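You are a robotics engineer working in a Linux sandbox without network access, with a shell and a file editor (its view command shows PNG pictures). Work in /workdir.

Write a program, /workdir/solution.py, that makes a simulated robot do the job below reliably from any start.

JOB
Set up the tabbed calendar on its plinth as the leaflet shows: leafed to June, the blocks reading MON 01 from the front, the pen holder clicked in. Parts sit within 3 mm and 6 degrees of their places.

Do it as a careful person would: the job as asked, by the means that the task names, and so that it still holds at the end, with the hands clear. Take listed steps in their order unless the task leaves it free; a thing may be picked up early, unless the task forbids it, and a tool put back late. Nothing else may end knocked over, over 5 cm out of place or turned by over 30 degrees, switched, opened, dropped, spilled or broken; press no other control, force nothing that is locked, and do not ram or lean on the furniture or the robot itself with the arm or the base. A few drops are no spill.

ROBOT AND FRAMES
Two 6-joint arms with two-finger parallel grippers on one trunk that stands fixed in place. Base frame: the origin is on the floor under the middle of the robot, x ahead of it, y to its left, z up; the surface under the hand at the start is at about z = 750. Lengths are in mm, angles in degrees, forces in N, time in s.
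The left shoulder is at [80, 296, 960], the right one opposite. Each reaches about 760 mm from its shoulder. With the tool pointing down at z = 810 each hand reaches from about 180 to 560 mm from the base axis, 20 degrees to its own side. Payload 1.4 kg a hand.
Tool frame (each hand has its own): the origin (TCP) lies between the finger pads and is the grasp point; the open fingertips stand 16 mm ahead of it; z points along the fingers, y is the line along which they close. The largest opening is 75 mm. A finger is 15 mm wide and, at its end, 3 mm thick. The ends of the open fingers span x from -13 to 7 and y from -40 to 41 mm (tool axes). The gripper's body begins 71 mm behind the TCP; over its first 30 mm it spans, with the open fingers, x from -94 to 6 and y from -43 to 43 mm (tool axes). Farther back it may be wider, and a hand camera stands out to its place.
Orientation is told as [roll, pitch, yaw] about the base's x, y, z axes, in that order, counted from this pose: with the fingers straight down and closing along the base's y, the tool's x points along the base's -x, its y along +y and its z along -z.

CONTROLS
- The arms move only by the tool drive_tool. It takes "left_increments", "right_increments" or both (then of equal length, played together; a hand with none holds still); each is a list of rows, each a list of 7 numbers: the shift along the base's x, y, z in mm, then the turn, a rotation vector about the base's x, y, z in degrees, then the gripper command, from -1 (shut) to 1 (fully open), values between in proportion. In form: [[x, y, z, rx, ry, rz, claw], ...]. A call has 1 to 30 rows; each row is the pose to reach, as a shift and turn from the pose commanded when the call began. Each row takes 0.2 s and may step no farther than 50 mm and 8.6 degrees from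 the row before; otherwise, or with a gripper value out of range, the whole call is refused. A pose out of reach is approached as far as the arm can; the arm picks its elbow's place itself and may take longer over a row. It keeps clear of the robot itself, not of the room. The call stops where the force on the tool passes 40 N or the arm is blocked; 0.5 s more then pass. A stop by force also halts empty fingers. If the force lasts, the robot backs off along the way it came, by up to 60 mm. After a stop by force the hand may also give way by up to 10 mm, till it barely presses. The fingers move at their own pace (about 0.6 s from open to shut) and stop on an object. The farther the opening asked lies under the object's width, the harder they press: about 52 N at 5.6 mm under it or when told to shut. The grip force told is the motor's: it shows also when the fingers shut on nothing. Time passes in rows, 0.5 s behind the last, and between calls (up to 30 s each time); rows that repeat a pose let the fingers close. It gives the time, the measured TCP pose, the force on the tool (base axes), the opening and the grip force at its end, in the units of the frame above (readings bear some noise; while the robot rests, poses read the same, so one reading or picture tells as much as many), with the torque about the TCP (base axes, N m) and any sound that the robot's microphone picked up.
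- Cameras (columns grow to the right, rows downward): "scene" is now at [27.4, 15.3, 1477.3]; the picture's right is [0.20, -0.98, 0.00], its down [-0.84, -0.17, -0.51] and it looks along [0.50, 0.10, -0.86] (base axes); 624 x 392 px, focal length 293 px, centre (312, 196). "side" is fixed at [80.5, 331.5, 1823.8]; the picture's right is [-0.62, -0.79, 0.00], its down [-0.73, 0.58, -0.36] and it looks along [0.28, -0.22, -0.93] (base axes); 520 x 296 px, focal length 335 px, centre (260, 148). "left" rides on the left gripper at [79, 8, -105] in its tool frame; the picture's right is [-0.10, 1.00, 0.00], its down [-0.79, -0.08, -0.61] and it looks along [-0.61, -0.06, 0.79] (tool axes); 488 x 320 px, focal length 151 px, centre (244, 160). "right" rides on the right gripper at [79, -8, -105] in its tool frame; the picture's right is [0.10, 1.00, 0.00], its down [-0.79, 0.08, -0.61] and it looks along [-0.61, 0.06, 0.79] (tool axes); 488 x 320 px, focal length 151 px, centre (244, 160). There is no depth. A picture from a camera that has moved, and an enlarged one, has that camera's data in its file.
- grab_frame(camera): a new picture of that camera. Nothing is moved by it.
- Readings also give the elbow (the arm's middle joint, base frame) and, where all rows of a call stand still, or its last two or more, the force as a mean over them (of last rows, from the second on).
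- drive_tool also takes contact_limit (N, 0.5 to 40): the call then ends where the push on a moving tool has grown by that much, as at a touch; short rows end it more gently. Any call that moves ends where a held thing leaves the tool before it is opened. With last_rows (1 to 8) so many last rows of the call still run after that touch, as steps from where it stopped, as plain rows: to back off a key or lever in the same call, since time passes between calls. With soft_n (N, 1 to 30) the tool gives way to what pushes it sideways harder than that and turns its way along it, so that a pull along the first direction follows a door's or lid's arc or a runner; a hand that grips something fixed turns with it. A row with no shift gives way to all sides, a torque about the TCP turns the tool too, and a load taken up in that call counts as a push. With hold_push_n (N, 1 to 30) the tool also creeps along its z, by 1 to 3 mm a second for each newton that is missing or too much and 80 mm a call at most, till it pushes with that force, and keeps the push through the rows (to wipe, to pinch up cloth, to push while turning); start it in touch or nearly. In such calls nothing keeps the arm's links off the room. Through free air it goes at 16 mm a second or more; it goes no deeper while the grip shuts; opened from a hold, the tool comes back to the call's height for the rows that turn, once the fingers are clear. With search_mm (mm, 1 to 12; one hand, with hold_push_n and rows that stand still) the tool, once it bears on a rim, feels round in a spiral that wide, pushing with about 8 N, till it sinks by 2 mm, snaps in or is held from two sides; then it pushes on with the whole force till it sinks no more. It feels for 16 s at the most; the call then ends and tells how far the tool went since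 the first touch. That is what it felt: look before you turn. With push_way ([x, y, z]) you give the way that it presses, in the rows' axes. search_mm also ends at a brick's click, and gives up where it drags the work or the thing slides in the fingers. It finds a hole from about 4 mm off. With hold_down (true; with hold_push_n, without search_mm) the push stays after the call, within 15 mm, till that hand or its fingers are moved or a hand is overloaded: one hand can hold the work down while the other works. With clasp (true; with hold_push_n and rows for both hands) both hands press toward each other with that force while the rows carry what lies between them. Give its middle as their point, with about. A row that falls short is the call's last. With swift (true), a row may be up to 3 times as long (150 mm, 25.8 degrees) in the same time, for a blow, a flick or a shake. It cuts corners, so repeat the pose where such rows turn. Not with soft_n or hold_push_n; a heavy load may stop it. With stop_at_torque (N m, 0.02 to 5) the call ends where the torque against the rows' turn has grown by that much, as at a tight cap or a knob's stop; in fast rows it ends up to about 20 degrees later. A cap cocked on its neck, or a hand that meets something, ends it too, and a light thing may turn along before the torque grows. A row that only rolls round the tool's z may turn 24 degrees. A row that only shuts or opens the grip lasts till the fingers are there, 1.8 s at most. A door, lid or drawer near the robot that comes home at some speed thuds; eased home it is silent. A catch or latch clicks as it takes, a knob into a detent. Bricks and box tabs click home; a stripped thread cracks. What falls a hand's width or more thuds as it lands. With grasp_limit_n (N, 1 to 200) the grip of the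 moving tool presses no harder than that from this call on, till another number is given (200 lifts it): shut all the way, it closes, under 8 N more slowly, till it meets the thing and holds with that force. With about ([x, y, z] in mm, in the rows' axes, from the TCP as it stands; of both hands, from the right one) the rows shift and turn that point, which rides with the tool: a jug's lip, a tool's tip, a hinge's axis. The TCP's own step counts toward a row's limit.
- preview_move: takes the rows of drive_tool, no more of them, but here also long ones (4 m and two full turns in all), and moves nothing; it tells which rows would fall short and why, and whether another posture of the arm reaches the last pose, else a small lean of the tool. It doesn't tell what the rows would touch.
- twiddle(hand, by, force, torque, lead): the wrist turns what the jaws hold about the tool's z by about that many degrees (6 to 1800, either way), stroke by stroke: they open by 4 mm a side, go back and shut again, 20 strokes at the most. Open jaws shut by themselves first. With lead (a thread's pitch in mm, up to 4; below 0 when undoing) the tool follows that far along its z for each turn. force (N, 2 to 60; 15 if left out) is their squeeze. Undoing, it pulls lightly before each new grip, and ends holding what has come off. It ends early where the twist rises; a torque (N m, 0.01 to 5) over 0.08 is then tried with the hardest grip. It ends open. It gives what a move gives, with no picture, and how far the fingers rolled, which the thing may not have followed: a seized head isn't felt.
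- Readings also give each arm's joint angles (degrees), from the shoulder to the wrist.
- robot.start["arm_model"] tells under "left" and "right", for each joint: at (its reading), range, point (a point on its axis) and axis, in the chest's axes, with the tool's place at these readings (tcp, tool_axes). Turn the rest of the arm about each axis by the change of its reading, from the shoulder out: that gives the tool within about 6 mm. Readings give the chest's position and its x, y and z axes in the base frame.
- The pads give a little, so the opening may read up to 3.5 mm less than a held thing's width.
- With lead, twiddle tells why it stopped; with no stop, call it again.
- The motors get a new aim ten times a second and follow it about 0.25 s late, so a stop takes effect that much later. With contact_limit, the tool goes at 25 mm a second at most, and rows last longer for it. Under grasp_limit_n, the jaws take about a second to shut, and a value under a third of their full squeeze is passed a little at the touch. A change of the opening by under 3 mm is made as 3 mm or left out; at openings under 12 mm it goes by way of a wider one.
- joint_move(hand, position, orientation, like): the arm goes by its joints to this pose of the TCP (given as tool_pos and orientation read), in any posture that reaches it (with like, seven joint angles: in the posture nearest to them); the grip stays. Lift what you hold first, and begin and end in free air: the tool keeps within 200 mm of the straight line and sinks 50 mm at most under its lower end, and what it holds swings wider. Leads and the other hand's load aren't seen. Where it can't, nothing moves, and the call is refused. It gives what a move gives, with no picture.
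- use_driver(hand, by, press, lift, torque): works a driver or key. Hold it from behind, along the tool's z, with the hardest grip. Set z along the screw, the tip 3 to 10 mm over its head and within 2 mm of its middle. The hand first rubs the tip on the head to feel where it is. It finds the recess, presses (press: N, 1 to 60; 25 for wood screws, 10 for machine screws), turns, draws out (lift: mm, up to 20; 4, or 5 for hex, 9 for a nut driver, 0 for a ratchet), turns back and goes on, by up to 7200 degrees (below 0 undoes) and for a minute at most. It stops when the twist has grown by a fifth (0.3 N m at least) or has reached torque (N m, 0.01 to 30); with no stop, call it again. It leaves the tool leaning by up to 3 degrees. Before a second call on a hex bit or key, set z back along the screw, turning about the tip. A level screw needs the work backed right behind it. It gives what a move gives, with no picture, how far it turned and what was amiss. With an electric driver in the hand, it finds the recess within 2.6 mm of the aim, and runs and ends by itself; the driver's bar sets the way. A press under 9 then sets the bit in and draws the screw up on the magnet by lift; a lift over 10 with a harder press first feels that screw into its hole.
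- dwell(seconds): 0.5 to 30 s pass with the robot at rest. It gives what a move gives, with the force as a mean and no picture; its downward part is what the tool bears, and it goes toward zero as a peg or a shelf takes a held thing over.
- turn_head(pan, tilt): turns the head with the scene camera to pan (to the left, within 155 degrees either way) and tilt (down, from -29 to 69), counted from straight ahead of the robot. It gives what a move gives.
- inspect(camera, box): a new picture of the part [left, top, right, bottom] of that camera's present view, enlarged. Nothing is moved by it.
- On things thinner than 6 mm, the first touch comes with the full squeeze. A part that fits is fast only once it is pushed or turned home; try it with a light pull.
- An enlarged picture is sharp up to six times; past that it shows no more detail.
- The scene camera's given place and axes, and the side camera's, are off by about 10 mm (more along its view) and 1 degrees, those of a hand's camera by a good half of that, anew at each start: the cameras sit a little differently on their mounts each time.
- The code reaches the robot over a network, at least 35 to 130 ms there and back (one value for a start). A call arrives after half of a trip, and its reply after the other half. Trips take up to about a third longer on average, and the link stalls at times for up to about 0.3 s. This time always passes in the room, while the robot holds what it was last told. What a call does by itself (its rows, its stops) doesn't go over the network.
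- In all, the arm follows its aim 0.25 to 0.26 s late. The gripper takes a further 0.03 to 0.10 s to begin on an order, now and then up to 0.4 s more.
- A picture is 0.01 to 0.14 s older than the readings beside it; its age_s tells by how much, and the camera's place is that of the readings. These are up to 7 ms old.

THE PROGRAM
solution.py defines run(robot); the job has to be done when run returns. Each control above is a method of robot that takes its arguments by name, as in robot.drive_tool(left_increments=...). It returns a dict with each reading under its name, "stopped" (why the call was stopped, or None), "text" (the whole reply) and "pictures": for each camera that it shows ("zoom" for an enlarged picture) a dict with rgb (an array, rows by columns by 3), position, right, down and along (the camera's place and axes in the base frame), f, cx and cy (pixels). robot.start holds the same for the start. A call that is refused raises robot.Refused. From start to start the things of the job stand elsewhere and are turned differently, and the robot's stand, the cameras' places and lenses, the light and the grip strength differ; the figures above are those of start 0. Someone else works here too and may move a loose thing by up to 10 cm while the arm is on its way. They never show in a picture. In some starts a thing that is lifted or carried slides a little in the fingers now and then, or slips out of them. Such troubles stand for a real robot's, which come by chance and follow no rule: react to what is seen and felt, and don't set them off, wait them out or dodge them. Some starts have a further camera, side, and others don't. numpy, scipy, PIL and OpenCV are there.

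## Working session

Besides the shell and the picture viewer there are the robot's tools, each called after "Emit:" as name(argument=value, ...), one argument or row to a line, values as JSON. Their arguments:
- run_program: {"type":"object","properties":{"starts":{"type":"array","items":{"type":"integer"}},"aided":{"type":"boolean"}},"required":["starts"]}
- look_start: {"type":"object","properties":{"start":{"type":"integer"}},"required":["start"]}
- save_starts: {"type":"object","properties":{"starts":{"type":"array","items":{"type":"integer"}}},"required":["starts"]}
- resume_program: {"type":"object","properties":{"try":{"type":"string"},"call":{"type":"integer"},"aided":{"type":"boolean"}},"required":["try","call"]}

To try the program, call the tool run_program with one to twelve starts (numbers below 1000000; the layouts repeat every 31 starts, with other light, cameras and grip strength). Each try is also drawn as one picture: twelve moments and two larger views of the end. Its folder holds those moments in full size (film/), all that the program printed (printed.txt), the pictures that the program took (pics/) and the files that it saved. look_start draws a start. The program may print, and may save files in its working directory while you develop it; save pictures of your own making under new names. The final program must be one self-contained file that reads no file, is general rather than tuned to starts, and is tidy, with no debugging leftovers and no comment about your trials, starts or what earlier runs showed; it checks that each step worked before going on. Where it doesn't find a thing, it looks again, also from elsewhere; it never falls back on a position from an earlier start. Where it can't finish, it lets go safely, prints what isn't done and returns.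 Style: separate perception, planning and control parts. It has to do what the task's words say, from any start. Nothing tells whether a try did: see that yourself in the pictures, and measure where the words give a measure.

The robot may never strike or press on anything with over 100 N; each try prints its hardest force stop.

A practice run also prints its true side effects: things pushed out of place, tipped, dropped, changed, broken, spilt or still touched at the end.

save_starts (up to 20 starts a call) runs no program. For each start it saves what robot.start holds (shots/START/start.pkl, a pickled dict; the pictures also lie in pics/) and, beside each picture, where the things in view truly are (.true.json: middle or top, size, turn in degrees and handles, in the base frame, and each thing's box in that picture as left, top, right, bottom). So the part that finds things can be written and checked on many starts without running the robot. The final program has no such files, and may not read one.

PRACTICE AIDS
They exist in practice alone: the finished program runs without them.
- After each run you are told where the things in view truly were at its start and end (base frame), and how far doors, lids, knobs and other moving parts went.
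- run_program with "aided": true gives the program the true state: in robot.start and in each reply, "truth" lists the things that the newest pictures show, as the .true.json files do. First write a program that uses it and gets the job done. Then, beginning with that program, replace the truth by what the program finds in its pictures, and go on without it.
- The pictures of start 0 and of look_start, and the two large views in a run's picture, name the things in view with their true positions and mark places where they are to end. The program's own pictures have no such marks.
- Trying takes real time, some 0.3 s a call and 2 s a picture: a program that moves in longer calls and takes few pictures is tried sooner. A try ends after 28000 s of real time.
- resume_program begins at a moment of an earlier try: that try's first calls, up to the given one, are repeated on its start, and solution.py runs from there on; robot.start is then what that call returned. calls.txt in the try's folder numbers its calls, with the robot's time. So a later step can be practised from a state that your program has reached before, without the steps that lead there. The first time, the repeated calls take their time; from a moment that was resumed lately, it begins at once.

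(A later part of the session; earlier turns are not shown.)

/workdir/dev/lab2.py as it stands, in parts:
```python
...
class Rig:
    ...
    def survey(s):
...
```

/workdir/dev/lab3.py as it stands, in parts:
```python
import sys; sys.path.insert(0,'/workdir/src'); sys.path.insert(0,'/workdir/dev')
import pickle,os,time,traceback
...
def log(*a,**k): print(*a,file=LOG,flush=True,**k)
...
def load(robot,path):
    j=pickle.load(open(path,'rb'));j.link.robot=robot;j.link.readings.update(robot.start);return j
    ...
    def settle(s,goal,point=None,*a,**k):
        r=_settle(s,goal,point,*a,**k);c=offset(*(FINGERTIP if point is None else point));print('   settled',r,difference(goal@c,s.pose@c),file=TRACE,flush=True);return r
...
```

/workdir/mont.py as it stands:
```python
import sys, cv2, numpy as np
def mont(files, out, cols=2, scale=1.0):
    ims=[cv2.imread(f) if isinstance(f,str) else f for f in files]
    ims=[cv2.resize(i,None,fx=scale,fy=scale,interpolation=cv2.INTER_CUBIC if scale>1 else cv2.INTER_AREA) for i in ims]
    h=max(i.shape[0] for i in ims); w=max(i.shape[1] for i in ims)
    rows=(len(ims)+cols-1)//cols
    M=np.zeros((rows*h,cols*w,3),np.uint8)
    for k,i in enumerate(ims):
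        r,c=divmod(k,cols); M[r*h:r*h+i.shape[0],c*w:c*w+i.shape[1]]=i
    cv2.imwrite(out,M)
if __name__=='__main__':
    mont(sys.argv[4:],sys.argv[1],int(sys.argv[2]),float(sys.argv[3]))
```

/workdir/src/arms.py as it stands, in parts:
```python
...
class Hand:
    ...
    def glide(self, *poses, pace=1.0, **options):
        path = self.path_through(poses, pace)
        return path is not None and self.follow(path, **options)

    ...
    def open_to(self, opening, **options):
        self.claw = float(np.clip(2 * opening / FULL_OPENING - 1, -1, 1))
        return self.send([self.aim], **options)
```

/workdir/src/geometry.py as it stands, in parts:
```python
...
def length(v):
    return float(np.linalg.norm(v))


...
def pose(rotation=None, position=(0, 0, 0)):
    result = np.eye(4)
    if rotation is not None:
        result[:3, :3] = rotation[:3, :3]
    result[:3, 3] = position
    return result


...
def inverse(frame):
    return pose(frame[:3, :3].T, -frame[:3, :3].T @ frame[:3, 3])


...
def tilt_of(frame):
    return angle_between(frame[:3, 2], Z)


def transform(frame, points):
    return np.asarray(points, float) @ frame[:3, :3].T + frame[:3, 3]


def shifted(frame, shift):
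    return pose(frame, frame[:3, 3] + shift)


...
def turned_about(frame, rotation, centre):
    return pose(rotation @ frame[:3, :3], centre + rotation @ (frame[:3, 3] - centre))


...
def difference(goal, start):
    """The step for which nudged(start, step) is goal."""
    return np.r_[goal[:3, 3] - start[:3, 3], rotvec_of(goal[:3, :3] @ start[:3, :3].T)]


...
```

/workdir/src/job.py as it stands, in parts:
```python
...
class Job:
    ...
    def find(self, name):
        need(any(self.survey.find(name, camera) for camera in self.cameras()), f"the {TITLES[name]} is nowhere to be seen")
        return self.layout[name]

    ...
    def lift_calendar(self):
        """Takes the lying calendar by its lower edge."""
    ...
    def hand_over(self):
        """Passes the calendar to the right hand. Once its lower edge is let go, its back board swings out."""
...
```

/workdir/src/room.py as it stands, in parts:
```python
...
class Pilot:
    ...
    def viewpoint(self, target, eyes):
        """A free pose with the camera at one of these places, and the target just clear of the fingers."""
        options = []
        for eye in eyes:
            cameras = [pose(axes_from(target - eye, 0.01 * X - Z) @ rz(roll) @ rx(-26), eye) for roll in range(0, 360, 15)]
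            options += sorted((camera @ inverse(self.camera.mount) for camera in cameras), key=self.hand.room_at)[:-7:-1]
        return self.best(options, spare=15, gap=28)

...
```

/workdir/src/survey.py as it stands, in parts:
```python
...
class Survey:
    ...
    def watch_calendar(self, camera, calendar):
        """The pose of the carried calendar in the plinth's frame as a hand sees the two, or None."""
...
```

```bash
cd /workdir && ls runs/051_start10 | head -80; ls runs/051_start10/film; sed -n 1,80p runs/051_start10/log.txt | cut -c1-160
```

```text
calls.txt
dbg_001_find_pad.png
dbg_002_find_pad.png
dbg_003_sight_large_plinth.png
dbg_004_sight_large_calendar.png
dbg_005_sight_large_rack.png
dbg_006_sight_large_rack.png
dbg_007_sight_rod_holder.png
dbg_008_sight_large_rack.png
dbg_009_sight_rod_pen.png
dbg_010_sight_block_weekday.png
dbg_011_sight_block_white.png
dbg_012_sight_block_red.png
dbg_013_sight_block_red.png
dbg_014_measure_mount.png
dbg_015_calibrate.png
dbg_016_calibrate.png
dbg_017_calibrate.png
dbg_018_calibrate.png
dbg_019_calibrate.png
dbg_020_measure_mount.png
dbg_021_calibrate.png
dbg_022_calibrate.png
dbg_023_calibrate.png
dbg_024_calibrate.png
dbg_025_calibrate.png
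dbg_026_sight_large_plinth.png
dbg_027_sight_large_plinth.png
dbg_028_sight_large_plinth.png
dbg_029_sight_large_calendar.png
dbg_030_learn_print.png
dbg_031_lift_calendar.png
dbg_032_lift_calendar.png
dbg_033_take_by_rings.png
dbg_034_take_by_rings.png
dbg_035_watch_calendar.png
dbg_036_watch_calendar.png
dbg_037_watch_calendar.png
dbg_038_watch_calendar.png
dbg_039_watch_calendar.png
dbg_040_watch_calendar.png
dbg_041_watch_calendar.png
dbg_042_watch_calendar.png
dbg_043_watch_calendar.png
dbg_044_watch_calendar.png
dbg_045_watch_calendar.png
dbg_046_watch_calendar.png
dbg_047_watch_calendar.png
dbg_048_watch_calendar.png
dbg_049_watch_calendar.png
dbg_050_watch_calendar.png
dbg_051_inspect_calendar.png
dbg_052_inspect_calendar.png
dbg_053_take_by_rings.png
dbg_054_watch_calendar.png
dbg_055_watch_calendar.png
dbg_056_watch_calendar.png
dbg_057_watch_calendar.png
dbg_058_watch_calendar.png
dbg_059_watch_calendar.png
dbg_060_watch_calendar.png
dbg_061_watch_calendar.png
dbg_062_watch_calendar.png
dbg_063_watch_calendar.png
dbg_064_watch_calendar.png
dbg_065_watch_calendar.png
dbg_066_watch_calendar.png
dbg_067_watch_calendar.png
dbg_068_watch_calendar.png
dbg_069_watch_calendar.png
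dbg_070_inspect_calendar.png
dbg_071_inspect_calendar.png
dbg_072_take_by_rings.png
dbg_073_watch_calendar.png
dbg_074_watch_calendar.png
dbg_075_watch_calendar.png
dbg_076_watch_calendar.png
dbg_077_watch_calendar.png
dbg_078_watch_calendar.png
dbg_079_watch_calendar.png
00_0s.png
01_23s.png
02_54s.png
03_86s.png
04_114s.png
05_143s.png
06_178s.png
07_219s.png
08_272s.png
09_357s.png
10_443s.png
11_528s.png
## is_ready False  call 2 t 1.9 
 [1] find_pad 0.92 86 [-3.7  2.5  7.7 -0.2 -0.9 -0.5] sp [0.4 0.9 0.6]
 [2] find_pad 0.95 89 [-0.1 -0.3  0.3  0.1  0.   0. ] sp [0.2 0.5 0.3]
 [3] sight_large_plinth 0.88 233 [-0.1 -0.4 -0.1 -0.   0.1 -0.5] sp [0.1 0.1 0.2]
 [4] sight_large_calendar 0.59 77 [ 2.2  0.8 -0.   0.   0.1 -1.3] sp [0.2 0.2 0.3]
 [5] sight_large_rack 0.94 53 [-0.3  0.5 -0.1 -0.   0.  -0.3] sp [0.2 0.1 0.3]
 [6] sight_large_rack 0.92 52 [ 0.  -0.  -0.1  0.   0.  -0. ] sp [0.2 0.1 0.3]
 [7] sight_rod_holder 0.64 36 [ 0.2 -0.6  0.1 -0.1 -0.  -0. ] sp [0.5 0.3 0.6]
 [8] sight_large_rack 0.95 50 [ 0.  -0.  -0.1  0.  -0.  -0. ] sp [0.2 0.1 0.3]
 [9] sight_rod_pen 0.85 29 [ 1.1  0.9  0.2  1.3 -1.  -0. ] sp [0.5 0.3 0.6]
 [10] sight_block_weekday 0.92 55 [-0.4 -0.4 -0.2 -0.4 -0.7 -4.2] sp [0.3 0.2 0.6]
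 [11] sight_block_white 0.93 42 [-1.   1.4  0.  -1.5  0.4  4.4] sp [0.2 0.2 0.6]
 [12] sight_block_red 0.83 37 [-0.2  1.5  0.   2.7 -4.7 -4.1] sp [0.3 0.3 0.6]
 [13] sight_block_red 0.9 40 [-0.1  1.1 -0.1  6.8 -2.3  5.9] sp [0.3 0.3 0.6]
 [14] measure_mount 1.0 39 [ 3.6  4.6 -1.3 -0.1  0.6 -0.2] sp [0.3 0.9 0.4]
 [15] calibrate 0.83 126 [ 9.5 13.6  5.   0.7 -2.8 -0.1] sp [0.1 0.2 0.2]
 [16] calibrate 0.78 134 [-0.3 -3.8  2.1  0.   0.5  0.7] sp [0.6 0.4 0.4]
 [17] calibrate 0.81 180 [-0.6 -0.  -6.5  0.5  1.7 -0.2] sp [0.1 0.2 0.1]
 [18] calibrate 0.85 199 [-0.6 -0.9 -2.4 -0.   0.3 -0. ] sp [0.1 0.2 0.2]
 [19] calibrate 0.79 207 [ 0.8  1.7 -2.6  0.2  0.5  0. ] sp [0.1 0.1 0.1]
 [20] measure_mount 1.0 40 [-4.   6.3 10.5 -0.3  0.5  0.1] sp [0.4 0.9 0.4]
 [21] calibrate 0.93 244 [ 0.8 10.9 -2.8 -0.8  1.6  0.1] sp [0.1 0.1 0.2]
 [22] calibrate 0.71 154 [-2.7  2.8  0.9  0.  -0.3 -0.2] sp [0.1 0.2 0.1]
 [23] calibrate 0.83 172 [ 0.2  2.3  4.9  0.4 -0.9  0.3] sp [0.5 0.2 0.4]
 [24] calibrate 0.91 200 [ 0.4 -1.4  0.8  0.2  0.3 -0. ] sp [0.1 0.1 0.2]
 [25] calibrate 0.71 167 [-0.5 -0.7 -1.3  0.   0.1 -0. ] sp [0.2 0.1 0.2]
 [26] sight_large_plinth 0.86 229 [ 0.1  0.  -0.1 -0.   0.   0. ] sp [0.1 0.1 0.2]
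## get_ready None  call 46 t 53.8 
## is_ready True  call 46 t 53.8 
 [27] sight_large_plinth 0.84 224 [-0.   0.  -0.1 -0.   0.   0. ] sp [0.1 0.1 0.2]
## plinth_faces_front True  call 47 t 53.8 
## calendar_stands False  call 47 t 53.8 
 [28] sight_large_plinth 0.85 225 [ 0. -0. -0. -0.  0. -0.] sp [0.1 0.1 0.2]
 [29] sight_large_calendar 0.58 76 [-0.1 -0.1 -0.   0.   0.1  0. ] sp [0.2 0.2 0.3]
 [30] learn_print 0.69 90 [-0.9 -0.3 -0.2  0.   0.7  0. ] sp [0.5 0.5 0.7]
 [31] lift_calendar 0.96 214 [-2.5 -2.4 -3.9  0.6  1.3 -0.5] sp [0.1 0.1 0.2]
 [32] lift_calendar 0.91 182 [-3.2  1.6 -1.8 -0.2  0.6  0.6] sp [0.2 0.1 0.1]
 [33] take_by_rings 0.83 192 [-4.2 -0.  -1.8  0.9  1.1 -0.9] sp [0.1 0.2 0.3]
 [34] take_by_rings 0.76 184 [ 1.1 -1.5 -2.2  0.1  0.2 -0. ] sp [0.1 0.2 0.1]
 [35] watch_calendar 0.85 193 [-0.2 -1.3 -6.4  0.6 -7.5  0.2] sp [0.4 0.3 0.2]
 [36] watch_calendar 0.74 124 [-0.8 -0.3 -2.4  0.3  0.2 -0.2] sp [0.2 0.2 0.3]
 [37] watch_calendar 0.84 192 [-1.1  0.3 -2.2  0.5  0.1 -0. ] sp [0.4 0.2 0.2]
 [38] watch_calendar 0.71 89 [-0.7 -0.5 -2.5  0.3  0.2 -0.2] sp [0.2 0.3 0.3]
 [39] watch_calendar 0.82 189 [ 0.3 -1.8 -2.5  0.2  0.2 -0.2] sp [0.4 0.2 0.2]
 [40] watch_calendar 0.73 85 [-0.7 -0.5 -2.4  0.2  0.1 -0.2] sp [0.2 0.3 0.3]
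 [41] watch_calendar 0.84 195 [-0.6 -0.4 -2.2  0.3  0.3 -0.2] sp [0.4 0.2 0.2]
 [42] watch_calendar 0.74 77 [-0.7 -0.3 -2.4  0.3  0.  -0.1] sp [0.2 0.3 0.5]
 [43] watch_calendar 0.82 189 [-0.8 -1.4 -2.3  0.2 -0.3 -0.1] sp [0.4 0.3 0.2]
 [44] watch_calendar 0.74 86 [-0.7 -0.6 -2.5  0.2  0.2 -0.2] sp [0.2 0.3 0.3]
 [45] watch_calendar 0.85 196 [ 1.9 -3.5 -2.6  0.1  0.4 -0.5] sp [0.4 0.2 0.2]
 [46] watch_calendar 0.76 78 [-0.8 -0.3 -2.3  0.3  0.  -0.1] sp [0.2 0.3 0.5]
 [47] watch_calendar 0.83 191 [-1.5 -0.9 -2.6  0.2  0.  -0. ] sp [0.4 0.3 0.2]
 [48] watch_calendar 0.74 84 [-0.7 -0.5 -2.4  0.2  0.2 -0.2] sp [0.2 0.3 0.3]
 [49] watch_calendar 0.83 194 [ 0.4 -1.6 -2.2  0.3  0.4 -0.3] sp [0.3 0.2 0.2]
 [50] watch_calendar 0.76 79 [-0.8 -0.2 -2.1  0.4 -0.  -0.1] sp [0.2 0.3 0.5]
## stand_calendar None  call 137 t 151.6 
 [51] inspect_calendar 0.86 61 [ 4.6  0.   5.5  0.3 -1.2  0. ] sp [0.6 0.3 0.7]
 [52] inspect_calendar 0.79 108 [-0.  -0.  -0.1 -0.   0.   0. ] sp [0.2 0.1 0.2]
## calendar_stands False [1.3 7.2 0. ] m0 call 140 t 158.4 cale[0.6 6.7 5.2] 0/79
 [53] take_by_rings 0.62 149 [-2.6  1.1 -0.3 -0.5 -0.3  0.1] sp [0.2 0.3 0.1]
 [54] watch_calendar 0.84 196 [-1.7 -0.5 -5.2 -1.1 -9.7 -0.7] sp [0.4 0.3 0.2]
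 [55] watch_calendar 0.74 125 [-0.3 -0.2 -2.8  0.3  0.2 -0.2] sp [0.2 0.2 0.3]
 [56] watch_calendar 0.83 192 [ 1.1 -2.2 -3.8  0.1 -0.2 -0.3] sp [0.4 0.3 0.2]
 [57] watch_calendar 0.71 85 [-0.5 -0.3 -2.9  0.3  0.4 -0.2] sp [0.2 0.2 0.3]
 [58] watch_calendar 0.83 192 [ 1.6 -2.1 -2.8  0.2  0.2 -0.4] sp [0.4 0.3 0.2]
 [59] watch_calendar 0.71 89 [-0.6 -0.3 -2.8  0.2  0.4 -0.3] sp [0.2 0.3 0.3]
 [60] watch_calendar 0.84 195 [-0.  -0.2 -2.3 -0.1 -0.2 -0.2] sp [0.4 0.2 0.2]
 [61] watch_calendar 0.72 80 [-0.4 -0.3 -2.8  0.2  0.2 -0.2] sp [0.2 0.3 0.4]
 [62] watch_calendar 0.83 191 [ 0.9 -1.9 -4.3  0.2  0.4 -0.3] sp [0.4 0.2 0.2]
 [63] watch_calendar 0.72 78 [-0.4 -0.2 -2.6  0.2  0.1 -0.2] sp [0.2 0.3 0.4]
 [64] watch_calendar 0.84 196 [ 0.4 -0.9 -1.8  0.3  0.2 -0.2] sp [0.4 0.2 0.2]
 [65] watch_calendar 0.7 73 [-0.4  0.  -2.4  0.4  0.1 -0.1] sp [0.2 0.3 0.5]
 [66] watch_calendar 0.83 190 [-1.3 -1.5 -2.6  0.2 -0.3 -0.2] sp [0.4 0.3 0.2]
 [67] watch_calendar 0.72 90 [-0.6 -0.2 -2.7  0.2  0.3 -0.2] sp [0.2 0.3 0.3]
 [68] watch_calendar 0.84 195 [ 1.  -0.7 -1.9  0.3  0.5 -0.1] sp [0.4 0.2 0.2]
 [69] watch_calendar 0.72 75 [ 1.  -0.9 -3.8 -0.3 -1.1 -0.4] sp [0.2 0.3 0.5]
## stand_calendar None  call 208 t 223.2 
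 [70] inspect_calendar 0.92 65 [ 2.   1.8  6.   0.4 -2.7  0. ] sp [0.6 0.3 0.7]
 [71] inspect_calendar 0.78 107 [ 0.  0. -0. -0.  0. -0.] sp [0.2 0.1 0.2]
## calendar_stands False [-0.6  6.7  0. ] m0 call 212 t 231.3 cale[-0.4  5.7  5.2] 0/80
```

```bash
cd /workdir && ./dbg 051_start10 2 0.8 dbg_033 dbg_034 dbg_035 dbg_037; python3 - <<'E'
import pickle
d=pickle.load(open('/workdir/shots/10/start.pkl','rb')) if __import__('os').path.exists('/workdir/shots/10/start.pkl') else None
E
ls shots | tr '\n' ' '; cat shots/10/pics/*scene.true.json | head -c 3000; grep -h "watch_calendar" runs/051_start*/log.txt | awk 'NR>0' | head -0; for r in runs/051_start*; do echo $r $(grep -m1 watch_calendar $r/log.txt); done
```

```text
dbg_033_take_by_rings.png dbg_034_take_by_rings.png dbg_035_watch_calendar.png dbg_037_watch_calendar.png
0 1 10 11 12 13 14 15 16 17 18 19 2 3 4 5 6 7 8 9 {"time_s": 0.0, "things": [{"name": "calendar plinth", "centre": [466.0, 62.0, 764.0], "size": [325.0, 180.0, 18.0], "yaw": -90.0, "tilt": 0, "foot_top_z": [755.0, 773.0], "box": [273, 98, 397, 175]}, {"name": "date cube", "centre": [303.0, -261.0, 770.0], "size": [30.0, 30.0, 30.0], "yaw": -145.0, "tilt": 0, "foot_top_z": [755.0, 785.0], "box": [437, 202, 457, 219]}, {"name": "tabbed calendar", "centre": [433.0, 400.0, 794.0], "size": [218.0, 179.0, 12.0], "yaw": -90.0, "tilt": 0, "foot_top_z": [788.0, 800.0], "box": [171, 85, 263, 151]}, {"name": "weekday block", "centre": [378.0, -217.0, 770.0], "size": [62.0, 30.0, 30.0], "yaw": -101.0, "tilt": 0, "foot_top_z": [755.0, 785.0], "box": [418, 170, 447, 192]}, {"name": "date cube", "centre": [401.0, -339.0, 769.0], "size": [30.0, 30.0, 30.0], "yaw": -60.0, "tilt": 11, "foot_top_z": [750.0, 787.0], "box": [468, 175, 489, 191]}, {"name": "desk pen", "centre":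 [537.0, -230.0, 827.0], "size": [10.0, 10.0, 134.0], "yaw": -90.0, "tilt": 2, "foot_top_z": [760.0, 894.0], "box": [441, 103, 464, 130]}, {"name": "pen holder", "centre": [538.0, -172.0, 807.0], "size": [24.0, 24.0, 56.0], "yaw": -90.0, "tilt": 0, "foot_top_z": [779.0, 835.0], "box": [419, 111, 433, 128]}, {"name": "back board", "centre": [422.0, 400.0, 792.0], "moves": "turns", "axis": [0.0, -1.0, 0.0], "pivot": [507.0, 400.0, 791.0], "now": -0.0, "shut_open": [0.0, 28.0], "box": [164, 88, 260, 152]}, {"name": "tabbed february leaf", "centre": [442.0, 402.0, 798.0], "moves": "turns", "axis": [0.0, 1.0, 0.0], "pivot": [515.0, 400.0, 795.0], "now": -0.0, "shut_open": [0.0, 329.0], "box": [166, 117, 257, 139]}, {"name": "tabbed april leaf", "centre": [443.0, 402.0, 798.0], "moves": "turns", "axis": [0.0, 1.0, 0.0], "pivot": [515.0, 400.0, 795.0], "now": -0.0, "shut_open": [0.0, 329.0], "box": [169, 111, 246, 139]}, {"name": "tabbed january leaf", "centre": [442.0, 398.0, 798.0], "moves": "turns", "axis": [0.0, 1.0, 0.0], "pivot": [515.0, 400.0, 795.0], "now": -0.0, "shut_open": [0.0, 329.0], "box": [174, 87, 263, 140]}, {"name": "tabbed june leaf", "centre": [443.0, 402.0, 797.0], "moves": "turns", "axis": [0.0, 1.0, 0.0], "pivot": [515.0, 400.0, 795.0], "now": -0.0, "shut_open": [0.0, 329.0], "box": [173, 105, 245, 139]}, {"name": "tabbed march leaf", "centre": [443.0, 398.0, 798.0], "moves": "turns", "axis": [0.0, 1.0, 0.0], "pivot": [515.0, 400.0, 795.0], "now": -0.0, "shut_open": [0.0, 329.0], "box": [212, 90, 261, 134]}, {"name": "tabbed august leaf", "centre": [443.0, 402.0, 797.0], "moves": "turns", "axis": [0.0, 1.0, 0.0], "pivot": [515.0, 400.0, 795.0], "now": -0.0, "shut_open": [0.0, 329.0], "box": [176, 100, 249, 140]}, {"name": "tabbed may leaf", "centre": [443.0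, 398.0, 797.0], "moves": "turns", "axis": [0.0, 1.0, 0.0], "pivot": [515.0, 400.0, 795.0], "now": -0.0, "shut_open": [0.0, 329.0], "box": [253, 112, 264, 128]}, {"name": "tabbed october leaf", "centre": [444.0, 402.0, 796.0], "moves": "turns", "axis": [0.0, 1.0, 0.0], "pivotruns/051_start10 [35] watch_calendar 0.85 193 [-0.2 -1.3 -6.4 0.6 -7.5 0.2] sp [0.4 0.3 0.2]
runs/051_start11 [34] watch_calendar 0.87 201 [-1.9 0.6 -3.8 -0.3 -3.7 -0.2] sp [0.4 0.2 0.1]
runs/051_start14 [37] watch_calendar 0.82 171 [-0.3 0.2 -6.4 -0.4 -3.1 -0.2] sp [0.4 0.2 0.2]
runs/051_start16 [34] watch_calendar 0.86 192 [-1.3 -0.9 -8.1 -0.3 -3.5 -0.3] sp [0.4 0.2 0.2]
runs/051_start17 [34] watch_calendar 0.81 187 [-1.5 -1.3 -4.6 -0.7 -1.6 0.3] sp [0.4 0.3 0.2]
runs/051_start18 [34] watch_calendar 0.85 198 [-2.2 4.3 -5.3 -0.4 -0.6 0.4] sp [0.4 0.2 0.2]
runs/051_start19 [34] watch_calendar 0.89 206 [ 1.4 -0.3 -7.1 -0.5 -2.8 -0.9] sp [0.4 0.2 0.2]
runs/051_start3 [34] watch_calendar 0.86 189 [-1.9 -0.3 -6. -0.7 -0.9 0. ] sp [0.4 0.2 0.2]
runs/051_start6 [34] watch_calendar 0.84 184 [-2.1 -1.4 -6. -0.9 -1.6 -0.2] sp [0.4 0.2 0.2]
runs/051_start9 [34] watch_calendar 0.89 206 [-1.5 -1.5 -7. -0.5 -1.5 -0.3] sp [0.4 0.2 0.2]
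```

View /tmp/a.png

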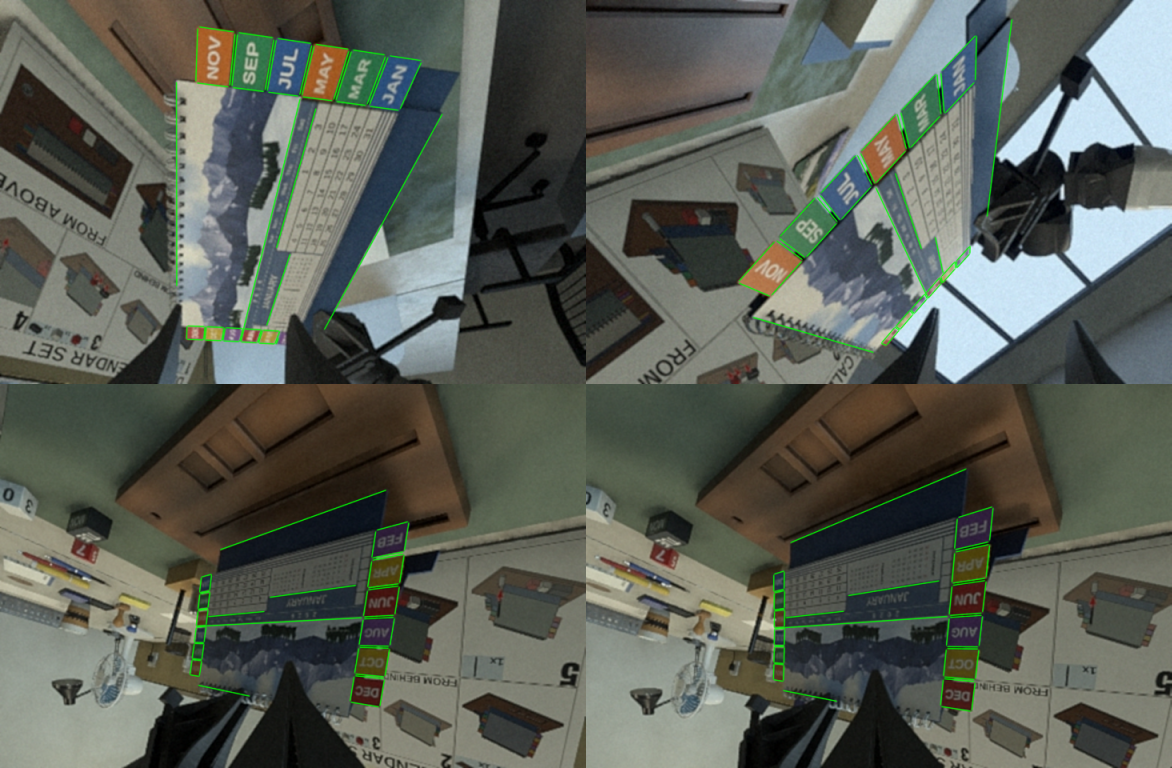

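```bash
cd /workdir && cat > /tmp/q.py <<'E'
from lab3 import *
import glob
for r in sorted(glob.glob('runs/05[01]_start*')):
    out=[]
    for p in sorted(glob.glob(r+'/state_*.pkl'),key=lambda p:int(p.split('_')[-1][:-4])):
        j=pickle.load(open(p,'rb'));T=j.link.readings.get('truth',[])
        b=[t for t in T if t['name']=='back board']
        if b and j.layout.bases.get('calendar')=='plinth': out.append(b[0]['now'])
    print(r,out[:14])
j=pickle.load(open('runs/051_start10/state_140.pkl','rb'))
for t in j.link.readings['truth']:
    if t['name'] in('back board','tabbed calendar','calendar plinth'): print(t)
E
./py /tmp/q.py; cat runs/051_start10/printed.txt | tail -20; ./dbg 051_start10 2 1.0 dbg_051 dbg_049; python3 mont.py /tmp/b.png 2 1 runs/051_start10/film/03_86s.png runs/051_start10/film/04_114s.png runs/051_start10/film/05_143s.png runs/051_start10/film/11_528s.png
```

```text
runs/050_start7 []
runs/051_start10 []
runs/051_start11 []
runs/051_start14 []
runs/051_start16 []
runs/051_start17 []
runs/051_start18 []
runs/051_start19 []
runs/051_start3 []
runs/051_start6 []
runs/051_start9 []
{'name': 'calendar plinth', 'centre': [466.0, 62.0, 764.0], 'size': [325.0, 180.0, 18.0], 'yaw': -90.0, 'tilt': 0, 'foot_top_z': [755.0, 773.0]}
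{'name': 'tabbed calendar', 'centre': [484.0, 79.0, 861.0], 'size': [218.0, 179.0, 12.0], 'yaw': -90.0, 'tilt': 79, 'foot_top_z': [772.0, 950.0]}
Not done: standing the calendar in the grooves; leafing to June; centring the calendar; seating the weekday block; seating the white cube; seating the red cube; seating the pen holder; seating the desk pen.
dbg_051_inspect_calendar.png dbg_049_watch_calendar.png/tmp/q.py:6: DeprecationWarning: Pickle, copy, and deepcopy support will be removed from itertools in Python 3.14.
  j=pickle.load(open(p,'rb'));T=j.link.readings.get('truth',[])
/tmp/q.py:10: DeprecationWarning: Pickle, copy, and deepcopy support will be removed from itertools in Python 3.14.
  j=pickle.load(open('runs/051_start10/state_140.pkl','rb'))
```

View /tmp/b.png

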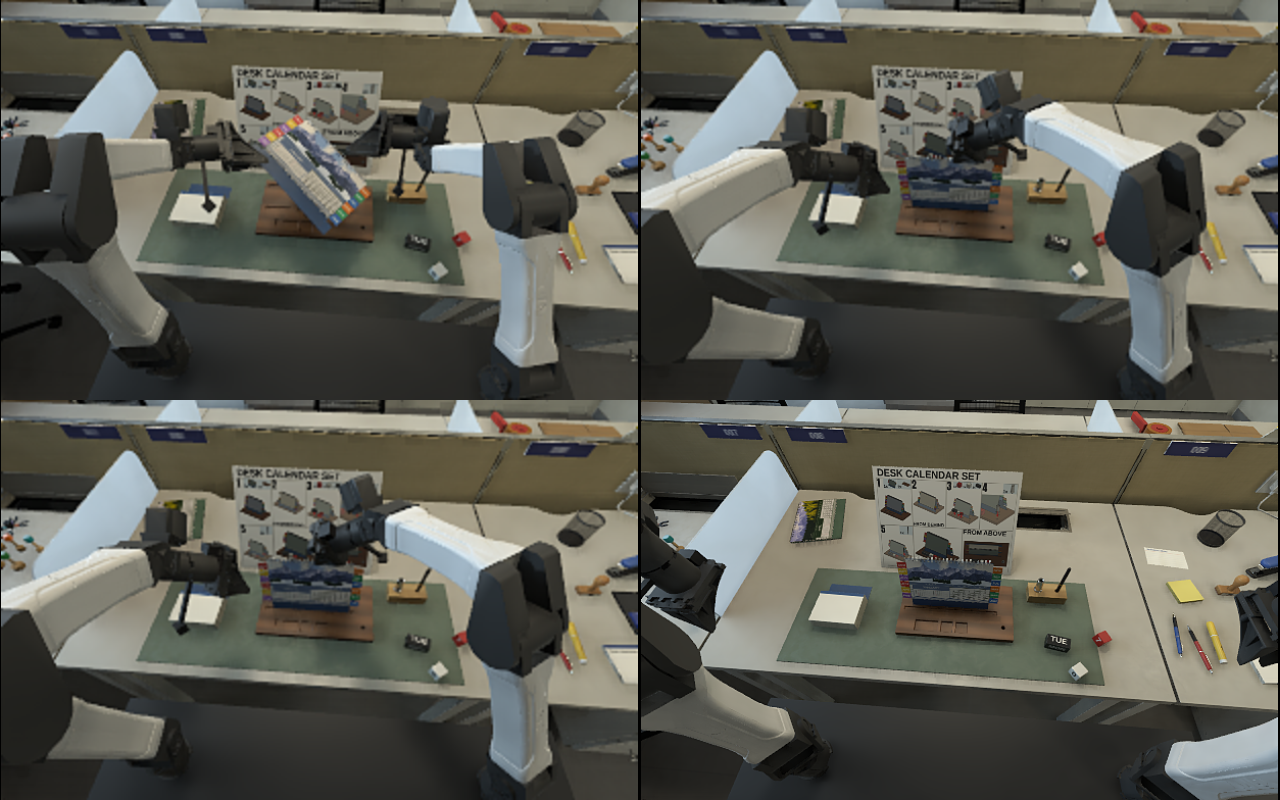

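```bash
cd /workdir && cat > /tmp/q.py <<'E'
from lab3 import *
import glob,warnings
for run in sys.argv[1:]:
    print(run)
    fs=sorted(glob.glob(f'runs/{run}/dbg_*watch_calendar.png'));ns=[int(f.split('dbg_')[1][:3]) for f in fs]
    for a,b in list(zip(ns[::2],ns[1::2]))[:17]:
        A=pickle.load(open(f'runs/{run}/view_{a:03d}.pkl','rb'));B=pickle.load(open(f'runs/{run}/view_{b:03d}.pkl','rb'))
        s=inverse(B['frame'])@A['frame']
        print(a,difference(s,SETTING),(transform(s,CALENDAR_FEET)-transform(SETTING,CALENDAR_FEET)).tolist().__repr__()[:0],*(transform(s,CALENDAR_FEET)-transform(SETTING,CALENDAR_FEET)))
E
./py /tmp/q.py 051_start10 051_start11 051_start14 051_start16 2>&1 | grep -v Warn; ./dbg 051_start10 1 2 dbg_049
```

```text
051_start10
35 [-1.1 -0.6 19.3  7.7 -0.3  0.4]  [-0.1 21.8 15.3] [-0.1 22.6 16.1] [-0.7 21.4 26.8]
37 [-2.5 -0.1 14.2  0.4  0.   0.2]  [-2.4  0.9 13.9] [-2.4  1.4 13.9] [-2.7  1.1 14.5]
39 [-0.9  0.5 11.2 -0.2  0.1 -0.3]  [-1.4  0.4 11.4] [-1.4 -0.3 11.2] [-1.   0.  11.1]
41 [-1.4  1.1  4.9  0.1  0.1 -0.1]  [-1.7  1.7  4.9] [-1.7  1.4  4.7] [-1.5  1.5  5. ]
43 [-0.3 -0.7 12.1  0.3 -0.1  0.1]  [ 0.  -0.1 11.8] [ 0.   0.2 12.1] [-0.1  0.1 12.3]
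45 [-0.   2.   4.9  0.2  0.1 -0.3]  [-0.4  3.1  4.8] [-0.4  2.3  4.7] [0.1 2.7 5.1]
47 [ 0.3 -0.4 11.1 -0.   0.1 -0.2]  [-0.1 -0.1 11.2] [-0.1 -0.6 11. ] [ 0.2 -0.4 11.1]
49 [ 0.5  0.8  4.7  0.1 -0.1  0.2]  [0.8 0.8 4.6] [0.8 1.3 4.8] [0.6 1.  4.8]
54 [-0.8 -3.2 10.4  9.9 -1.1 -0.2]  [ 2.5 26.3  5.1] [ 2.4 25.7  7.7] [ 2.5 24.7 20.5]
56 [ 1.8  1.3 10.   0.5 -0.3 -0.4]  [2.4 3.1 9.3] [ 2.4  2.2 10.1] [ 2.9  2.7 10.4]
58 [ 0.4  1.  12.1  0.2 -0.2  0.1]  [ 1.1  1.5 11.7] [ 1.1  1.6 12.3] [ 1.   1.6 12.3]
60 [-0.6  1.6  6.5  0.8  0.1 -0.4]  [-1.2  4.3  6.1] [-1.2  3.4  5.8] [-0.7  3.9  7.1]
62 [-0.6 -0.3 11.1 -0.4 -0.1  0. ]  [-0.2 -1.4 11.2] [-0.2 -1.4 11.5] [-0.2 -1.4 10.8]
64 [-1.2  1.3  5.6  0.1  0.1  0. ]  [-1.3  1.6  5.6] [-1.3  1.7  5.5] [-1.3  1.6  5.7]
66 [-0.3 -1.  12.6  0.4 -0.2  0.1]  [ 0.3  0.  12.1] [ 0.3  0.3 12.5] [ 0.1  0.2 12.9]
68 [-0.9  2.8  6.9 -1.4  0.7  0.3]  [-2.7 -1.6  8.7] [-2.7 -0.8  7. ] [-3.1 -1.2  5.9]
73 [-1.6 -1.5 10.2  9.4 -1.2 -0.5]  [ 1.8 26.9  4.8] [ 1.8 25.6  7.6] [ 2.3 25.1 19.7]
051_start11
34 [-1.3 -1.4 21.4  3.6 -0.3 -0.1]  [-0.4  9.4 19. ] [-0.4  9.2 19.8] [-0.3  9.1 24.6]
36 [ 0.   0.6  9.3 -0.2 -0.2 -0.2]  [0.3 0.2 9.2] [ 0.3 -0.4  9.6] [ 0.7 -0.1  9.1]
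38 [-0.2 -0.3 11.4  0.1 -0.  -0.1]  [-0.2 -0.1 11.4] [-0.2 -0.2 11.4] [-0.1 -0.2 11.5]
40 [-0.2  0.4  3.5 -0.3  0.  -0.1]  [-0.3 -0.2  3.7] [-0.3 -0.4  3.6] [-0.2 -0.3  3.3]
051_start14
37 [-3.2  2.7 21.   2.  -0.8  0.6]  [-0.6  7.9 18.8] [-0.6  9.3 20.7] [-1.5  8.5 22.6]
39 [-1.5 -1.5 16.2  0.6  0.1  0.4]  [-1.7 -0.3 16. ] [-1.7  0.6 15.6] [-2.2  0.2 16.6]
41 [-1.9  2.8 14.7 -0.1 -0.2  0.2]  [-1.3  2.3 14.5] [-1.3  2.9 14.9] [-1.6  2.6 14.6]
43 [ 0.1  0.  10.4 -1.1  0.2  0. ]  [-0.6 -3.3 11.4] [-0.6 -3.3 10.9] [-0.6 -3.3  9.5]
45 [ 4.   1.2 13.3  0.4 -0.1 -0.6]  [ 3.8  3.  13. ] [ 3.8  1.5 13.1] [ 4.7  2.3 13.6]
47 [-0.7  0.3 11.2 -0.1 -0.   0. ]  [-0.6 -0.  11.2] [-0.6  0.  11.3] [-0.7 -0.  11.1]
49 [ 0.4 -2.8  4.7  0.8  0.  -0. ]  [ 0.4 -0.5  4.3] [ 0.4 -0.6  4.2] [ 0.4 -0.6  5.3]
51 [0.6 1.9 2.1 0.  0.  0. ]  [0.6 2.  2.1] [0.6 2.  2.1] [0.6 2.  2.1]
051_start16
34 [-1.8  2.2 19.4  2.2 -0.6  0.1]  [ 0.1  8.6 17.4] [ 0.1  8.7 18.9] [-0.   8.6 21.3]
36 [ 0.1 -1.1 12.1 -0.5 -0.3 -0.1]  [ 0.9 -2.5 12.1] [ 0.9 -2.6 12.8] [ 1.  -2.5 11.7]
38 [-0.3 -0.1  2.7 -0.2  0.2 -0.1]  [-0.8 -0.4  3. ] [-0.8 -0.6  2.6] [-0.7 -0.5  2.6]
dbg_049_watch_calendar.png
```

View /tmp/a.png

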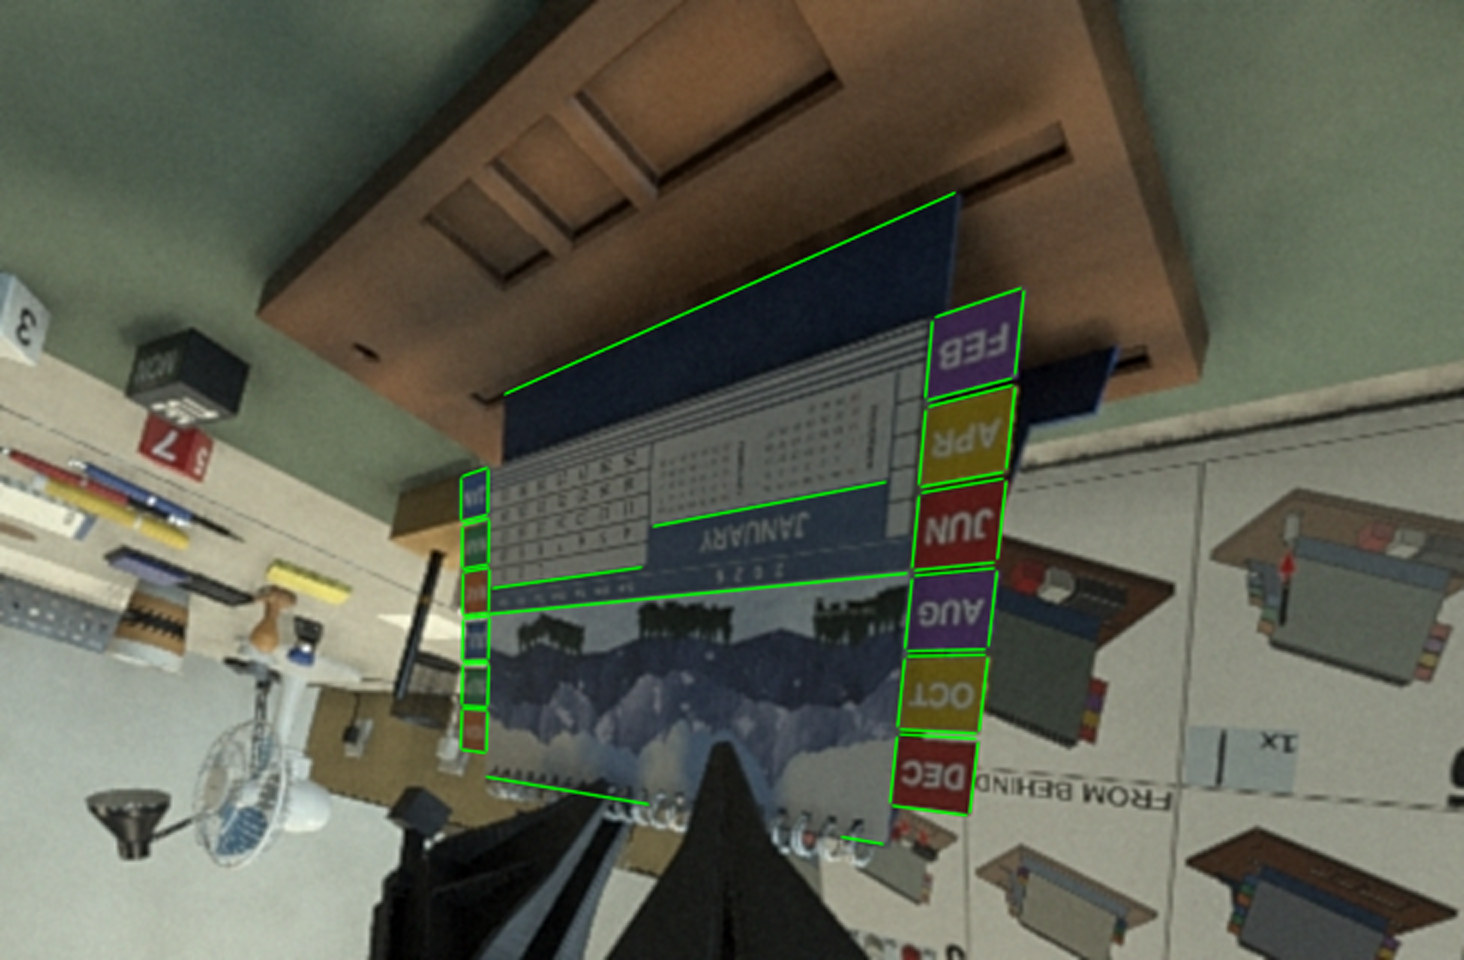

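```bash
cd /workdir && for s in 10 11 14 16; do ls runs/051_start$s/state_*.pkl | sed 's/.*state_//; s/.pkl//' | sort -n | head -4 | tr '\n' ' '; echo; done
cat > solution.py <<'E'
import sys; sys.path.insert(0,'/workdir/dev')
from lab3 import *
import glob
def run(robot):
    ps=[p for s in (10,11,14,16) for p in glob.glob(f'/workdir/runs/051_start{s}/state_[45]?.pkl')]
    j=load(robot,min(ps,key=lambda p:abs(pickle.load(open(p,'rb')).link.readings['clock']-robot.start['clock'])+length(np.subtract(pickle.load(open(p,'rb')).link.readings['right_tool_pos'],robot.start['right_tool_pos']))))
    plinth=j.find('plinth');j.lift_calendar();j.hand_over()
    left,right=j.arms;hand=right.hand
    def at(lean,h): return plinth@turned_about(shifted(SETTING,h*Z),rx(lean),transform(shifted(SETTING,h*Z),CALENDAR_FEET[2]))
    log('go',right.go(at(-18,40)@j.grip,pace=0.5))
    left.hand.open_to(0)
    eyes=transform(plinth,[[-260,-130,190],[-260,-150,220],[-200,-200,220]])
    left.go(left.viewpoint(transform(plinth,[-30,10,65]),eyes))
    for lean in(-18,-18,-8,-4,0,3,6,10,0,-10,-18):
        g=at(lean,45)@j.grip;hand.glide(g,pace=0.2);hand.settle(g,tries=2)
        seen=j.survey.watch_calendar(left.camera,hand.pose@inverse(j.grip))
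        if seen is None: log('unseen');continue
        j.grip=inverse(plinth@seen)@hand.pose
        T=[t for t in j.link.readings['truth'] if t['name'] in('back board','tabbed calendar')]
        print(lean,round(tilt_of(seen),1),[(t.get('now'),t.get('tilt')) for t in T])
        log('lean',lean,round(tilt_of(seen),1),[(t.get('now'),t.get('tilt')) for t in T])
E
```

```text
2 46 47 140 
2 46 47 107 
2 50 51 142 
2 46 47 107 
```

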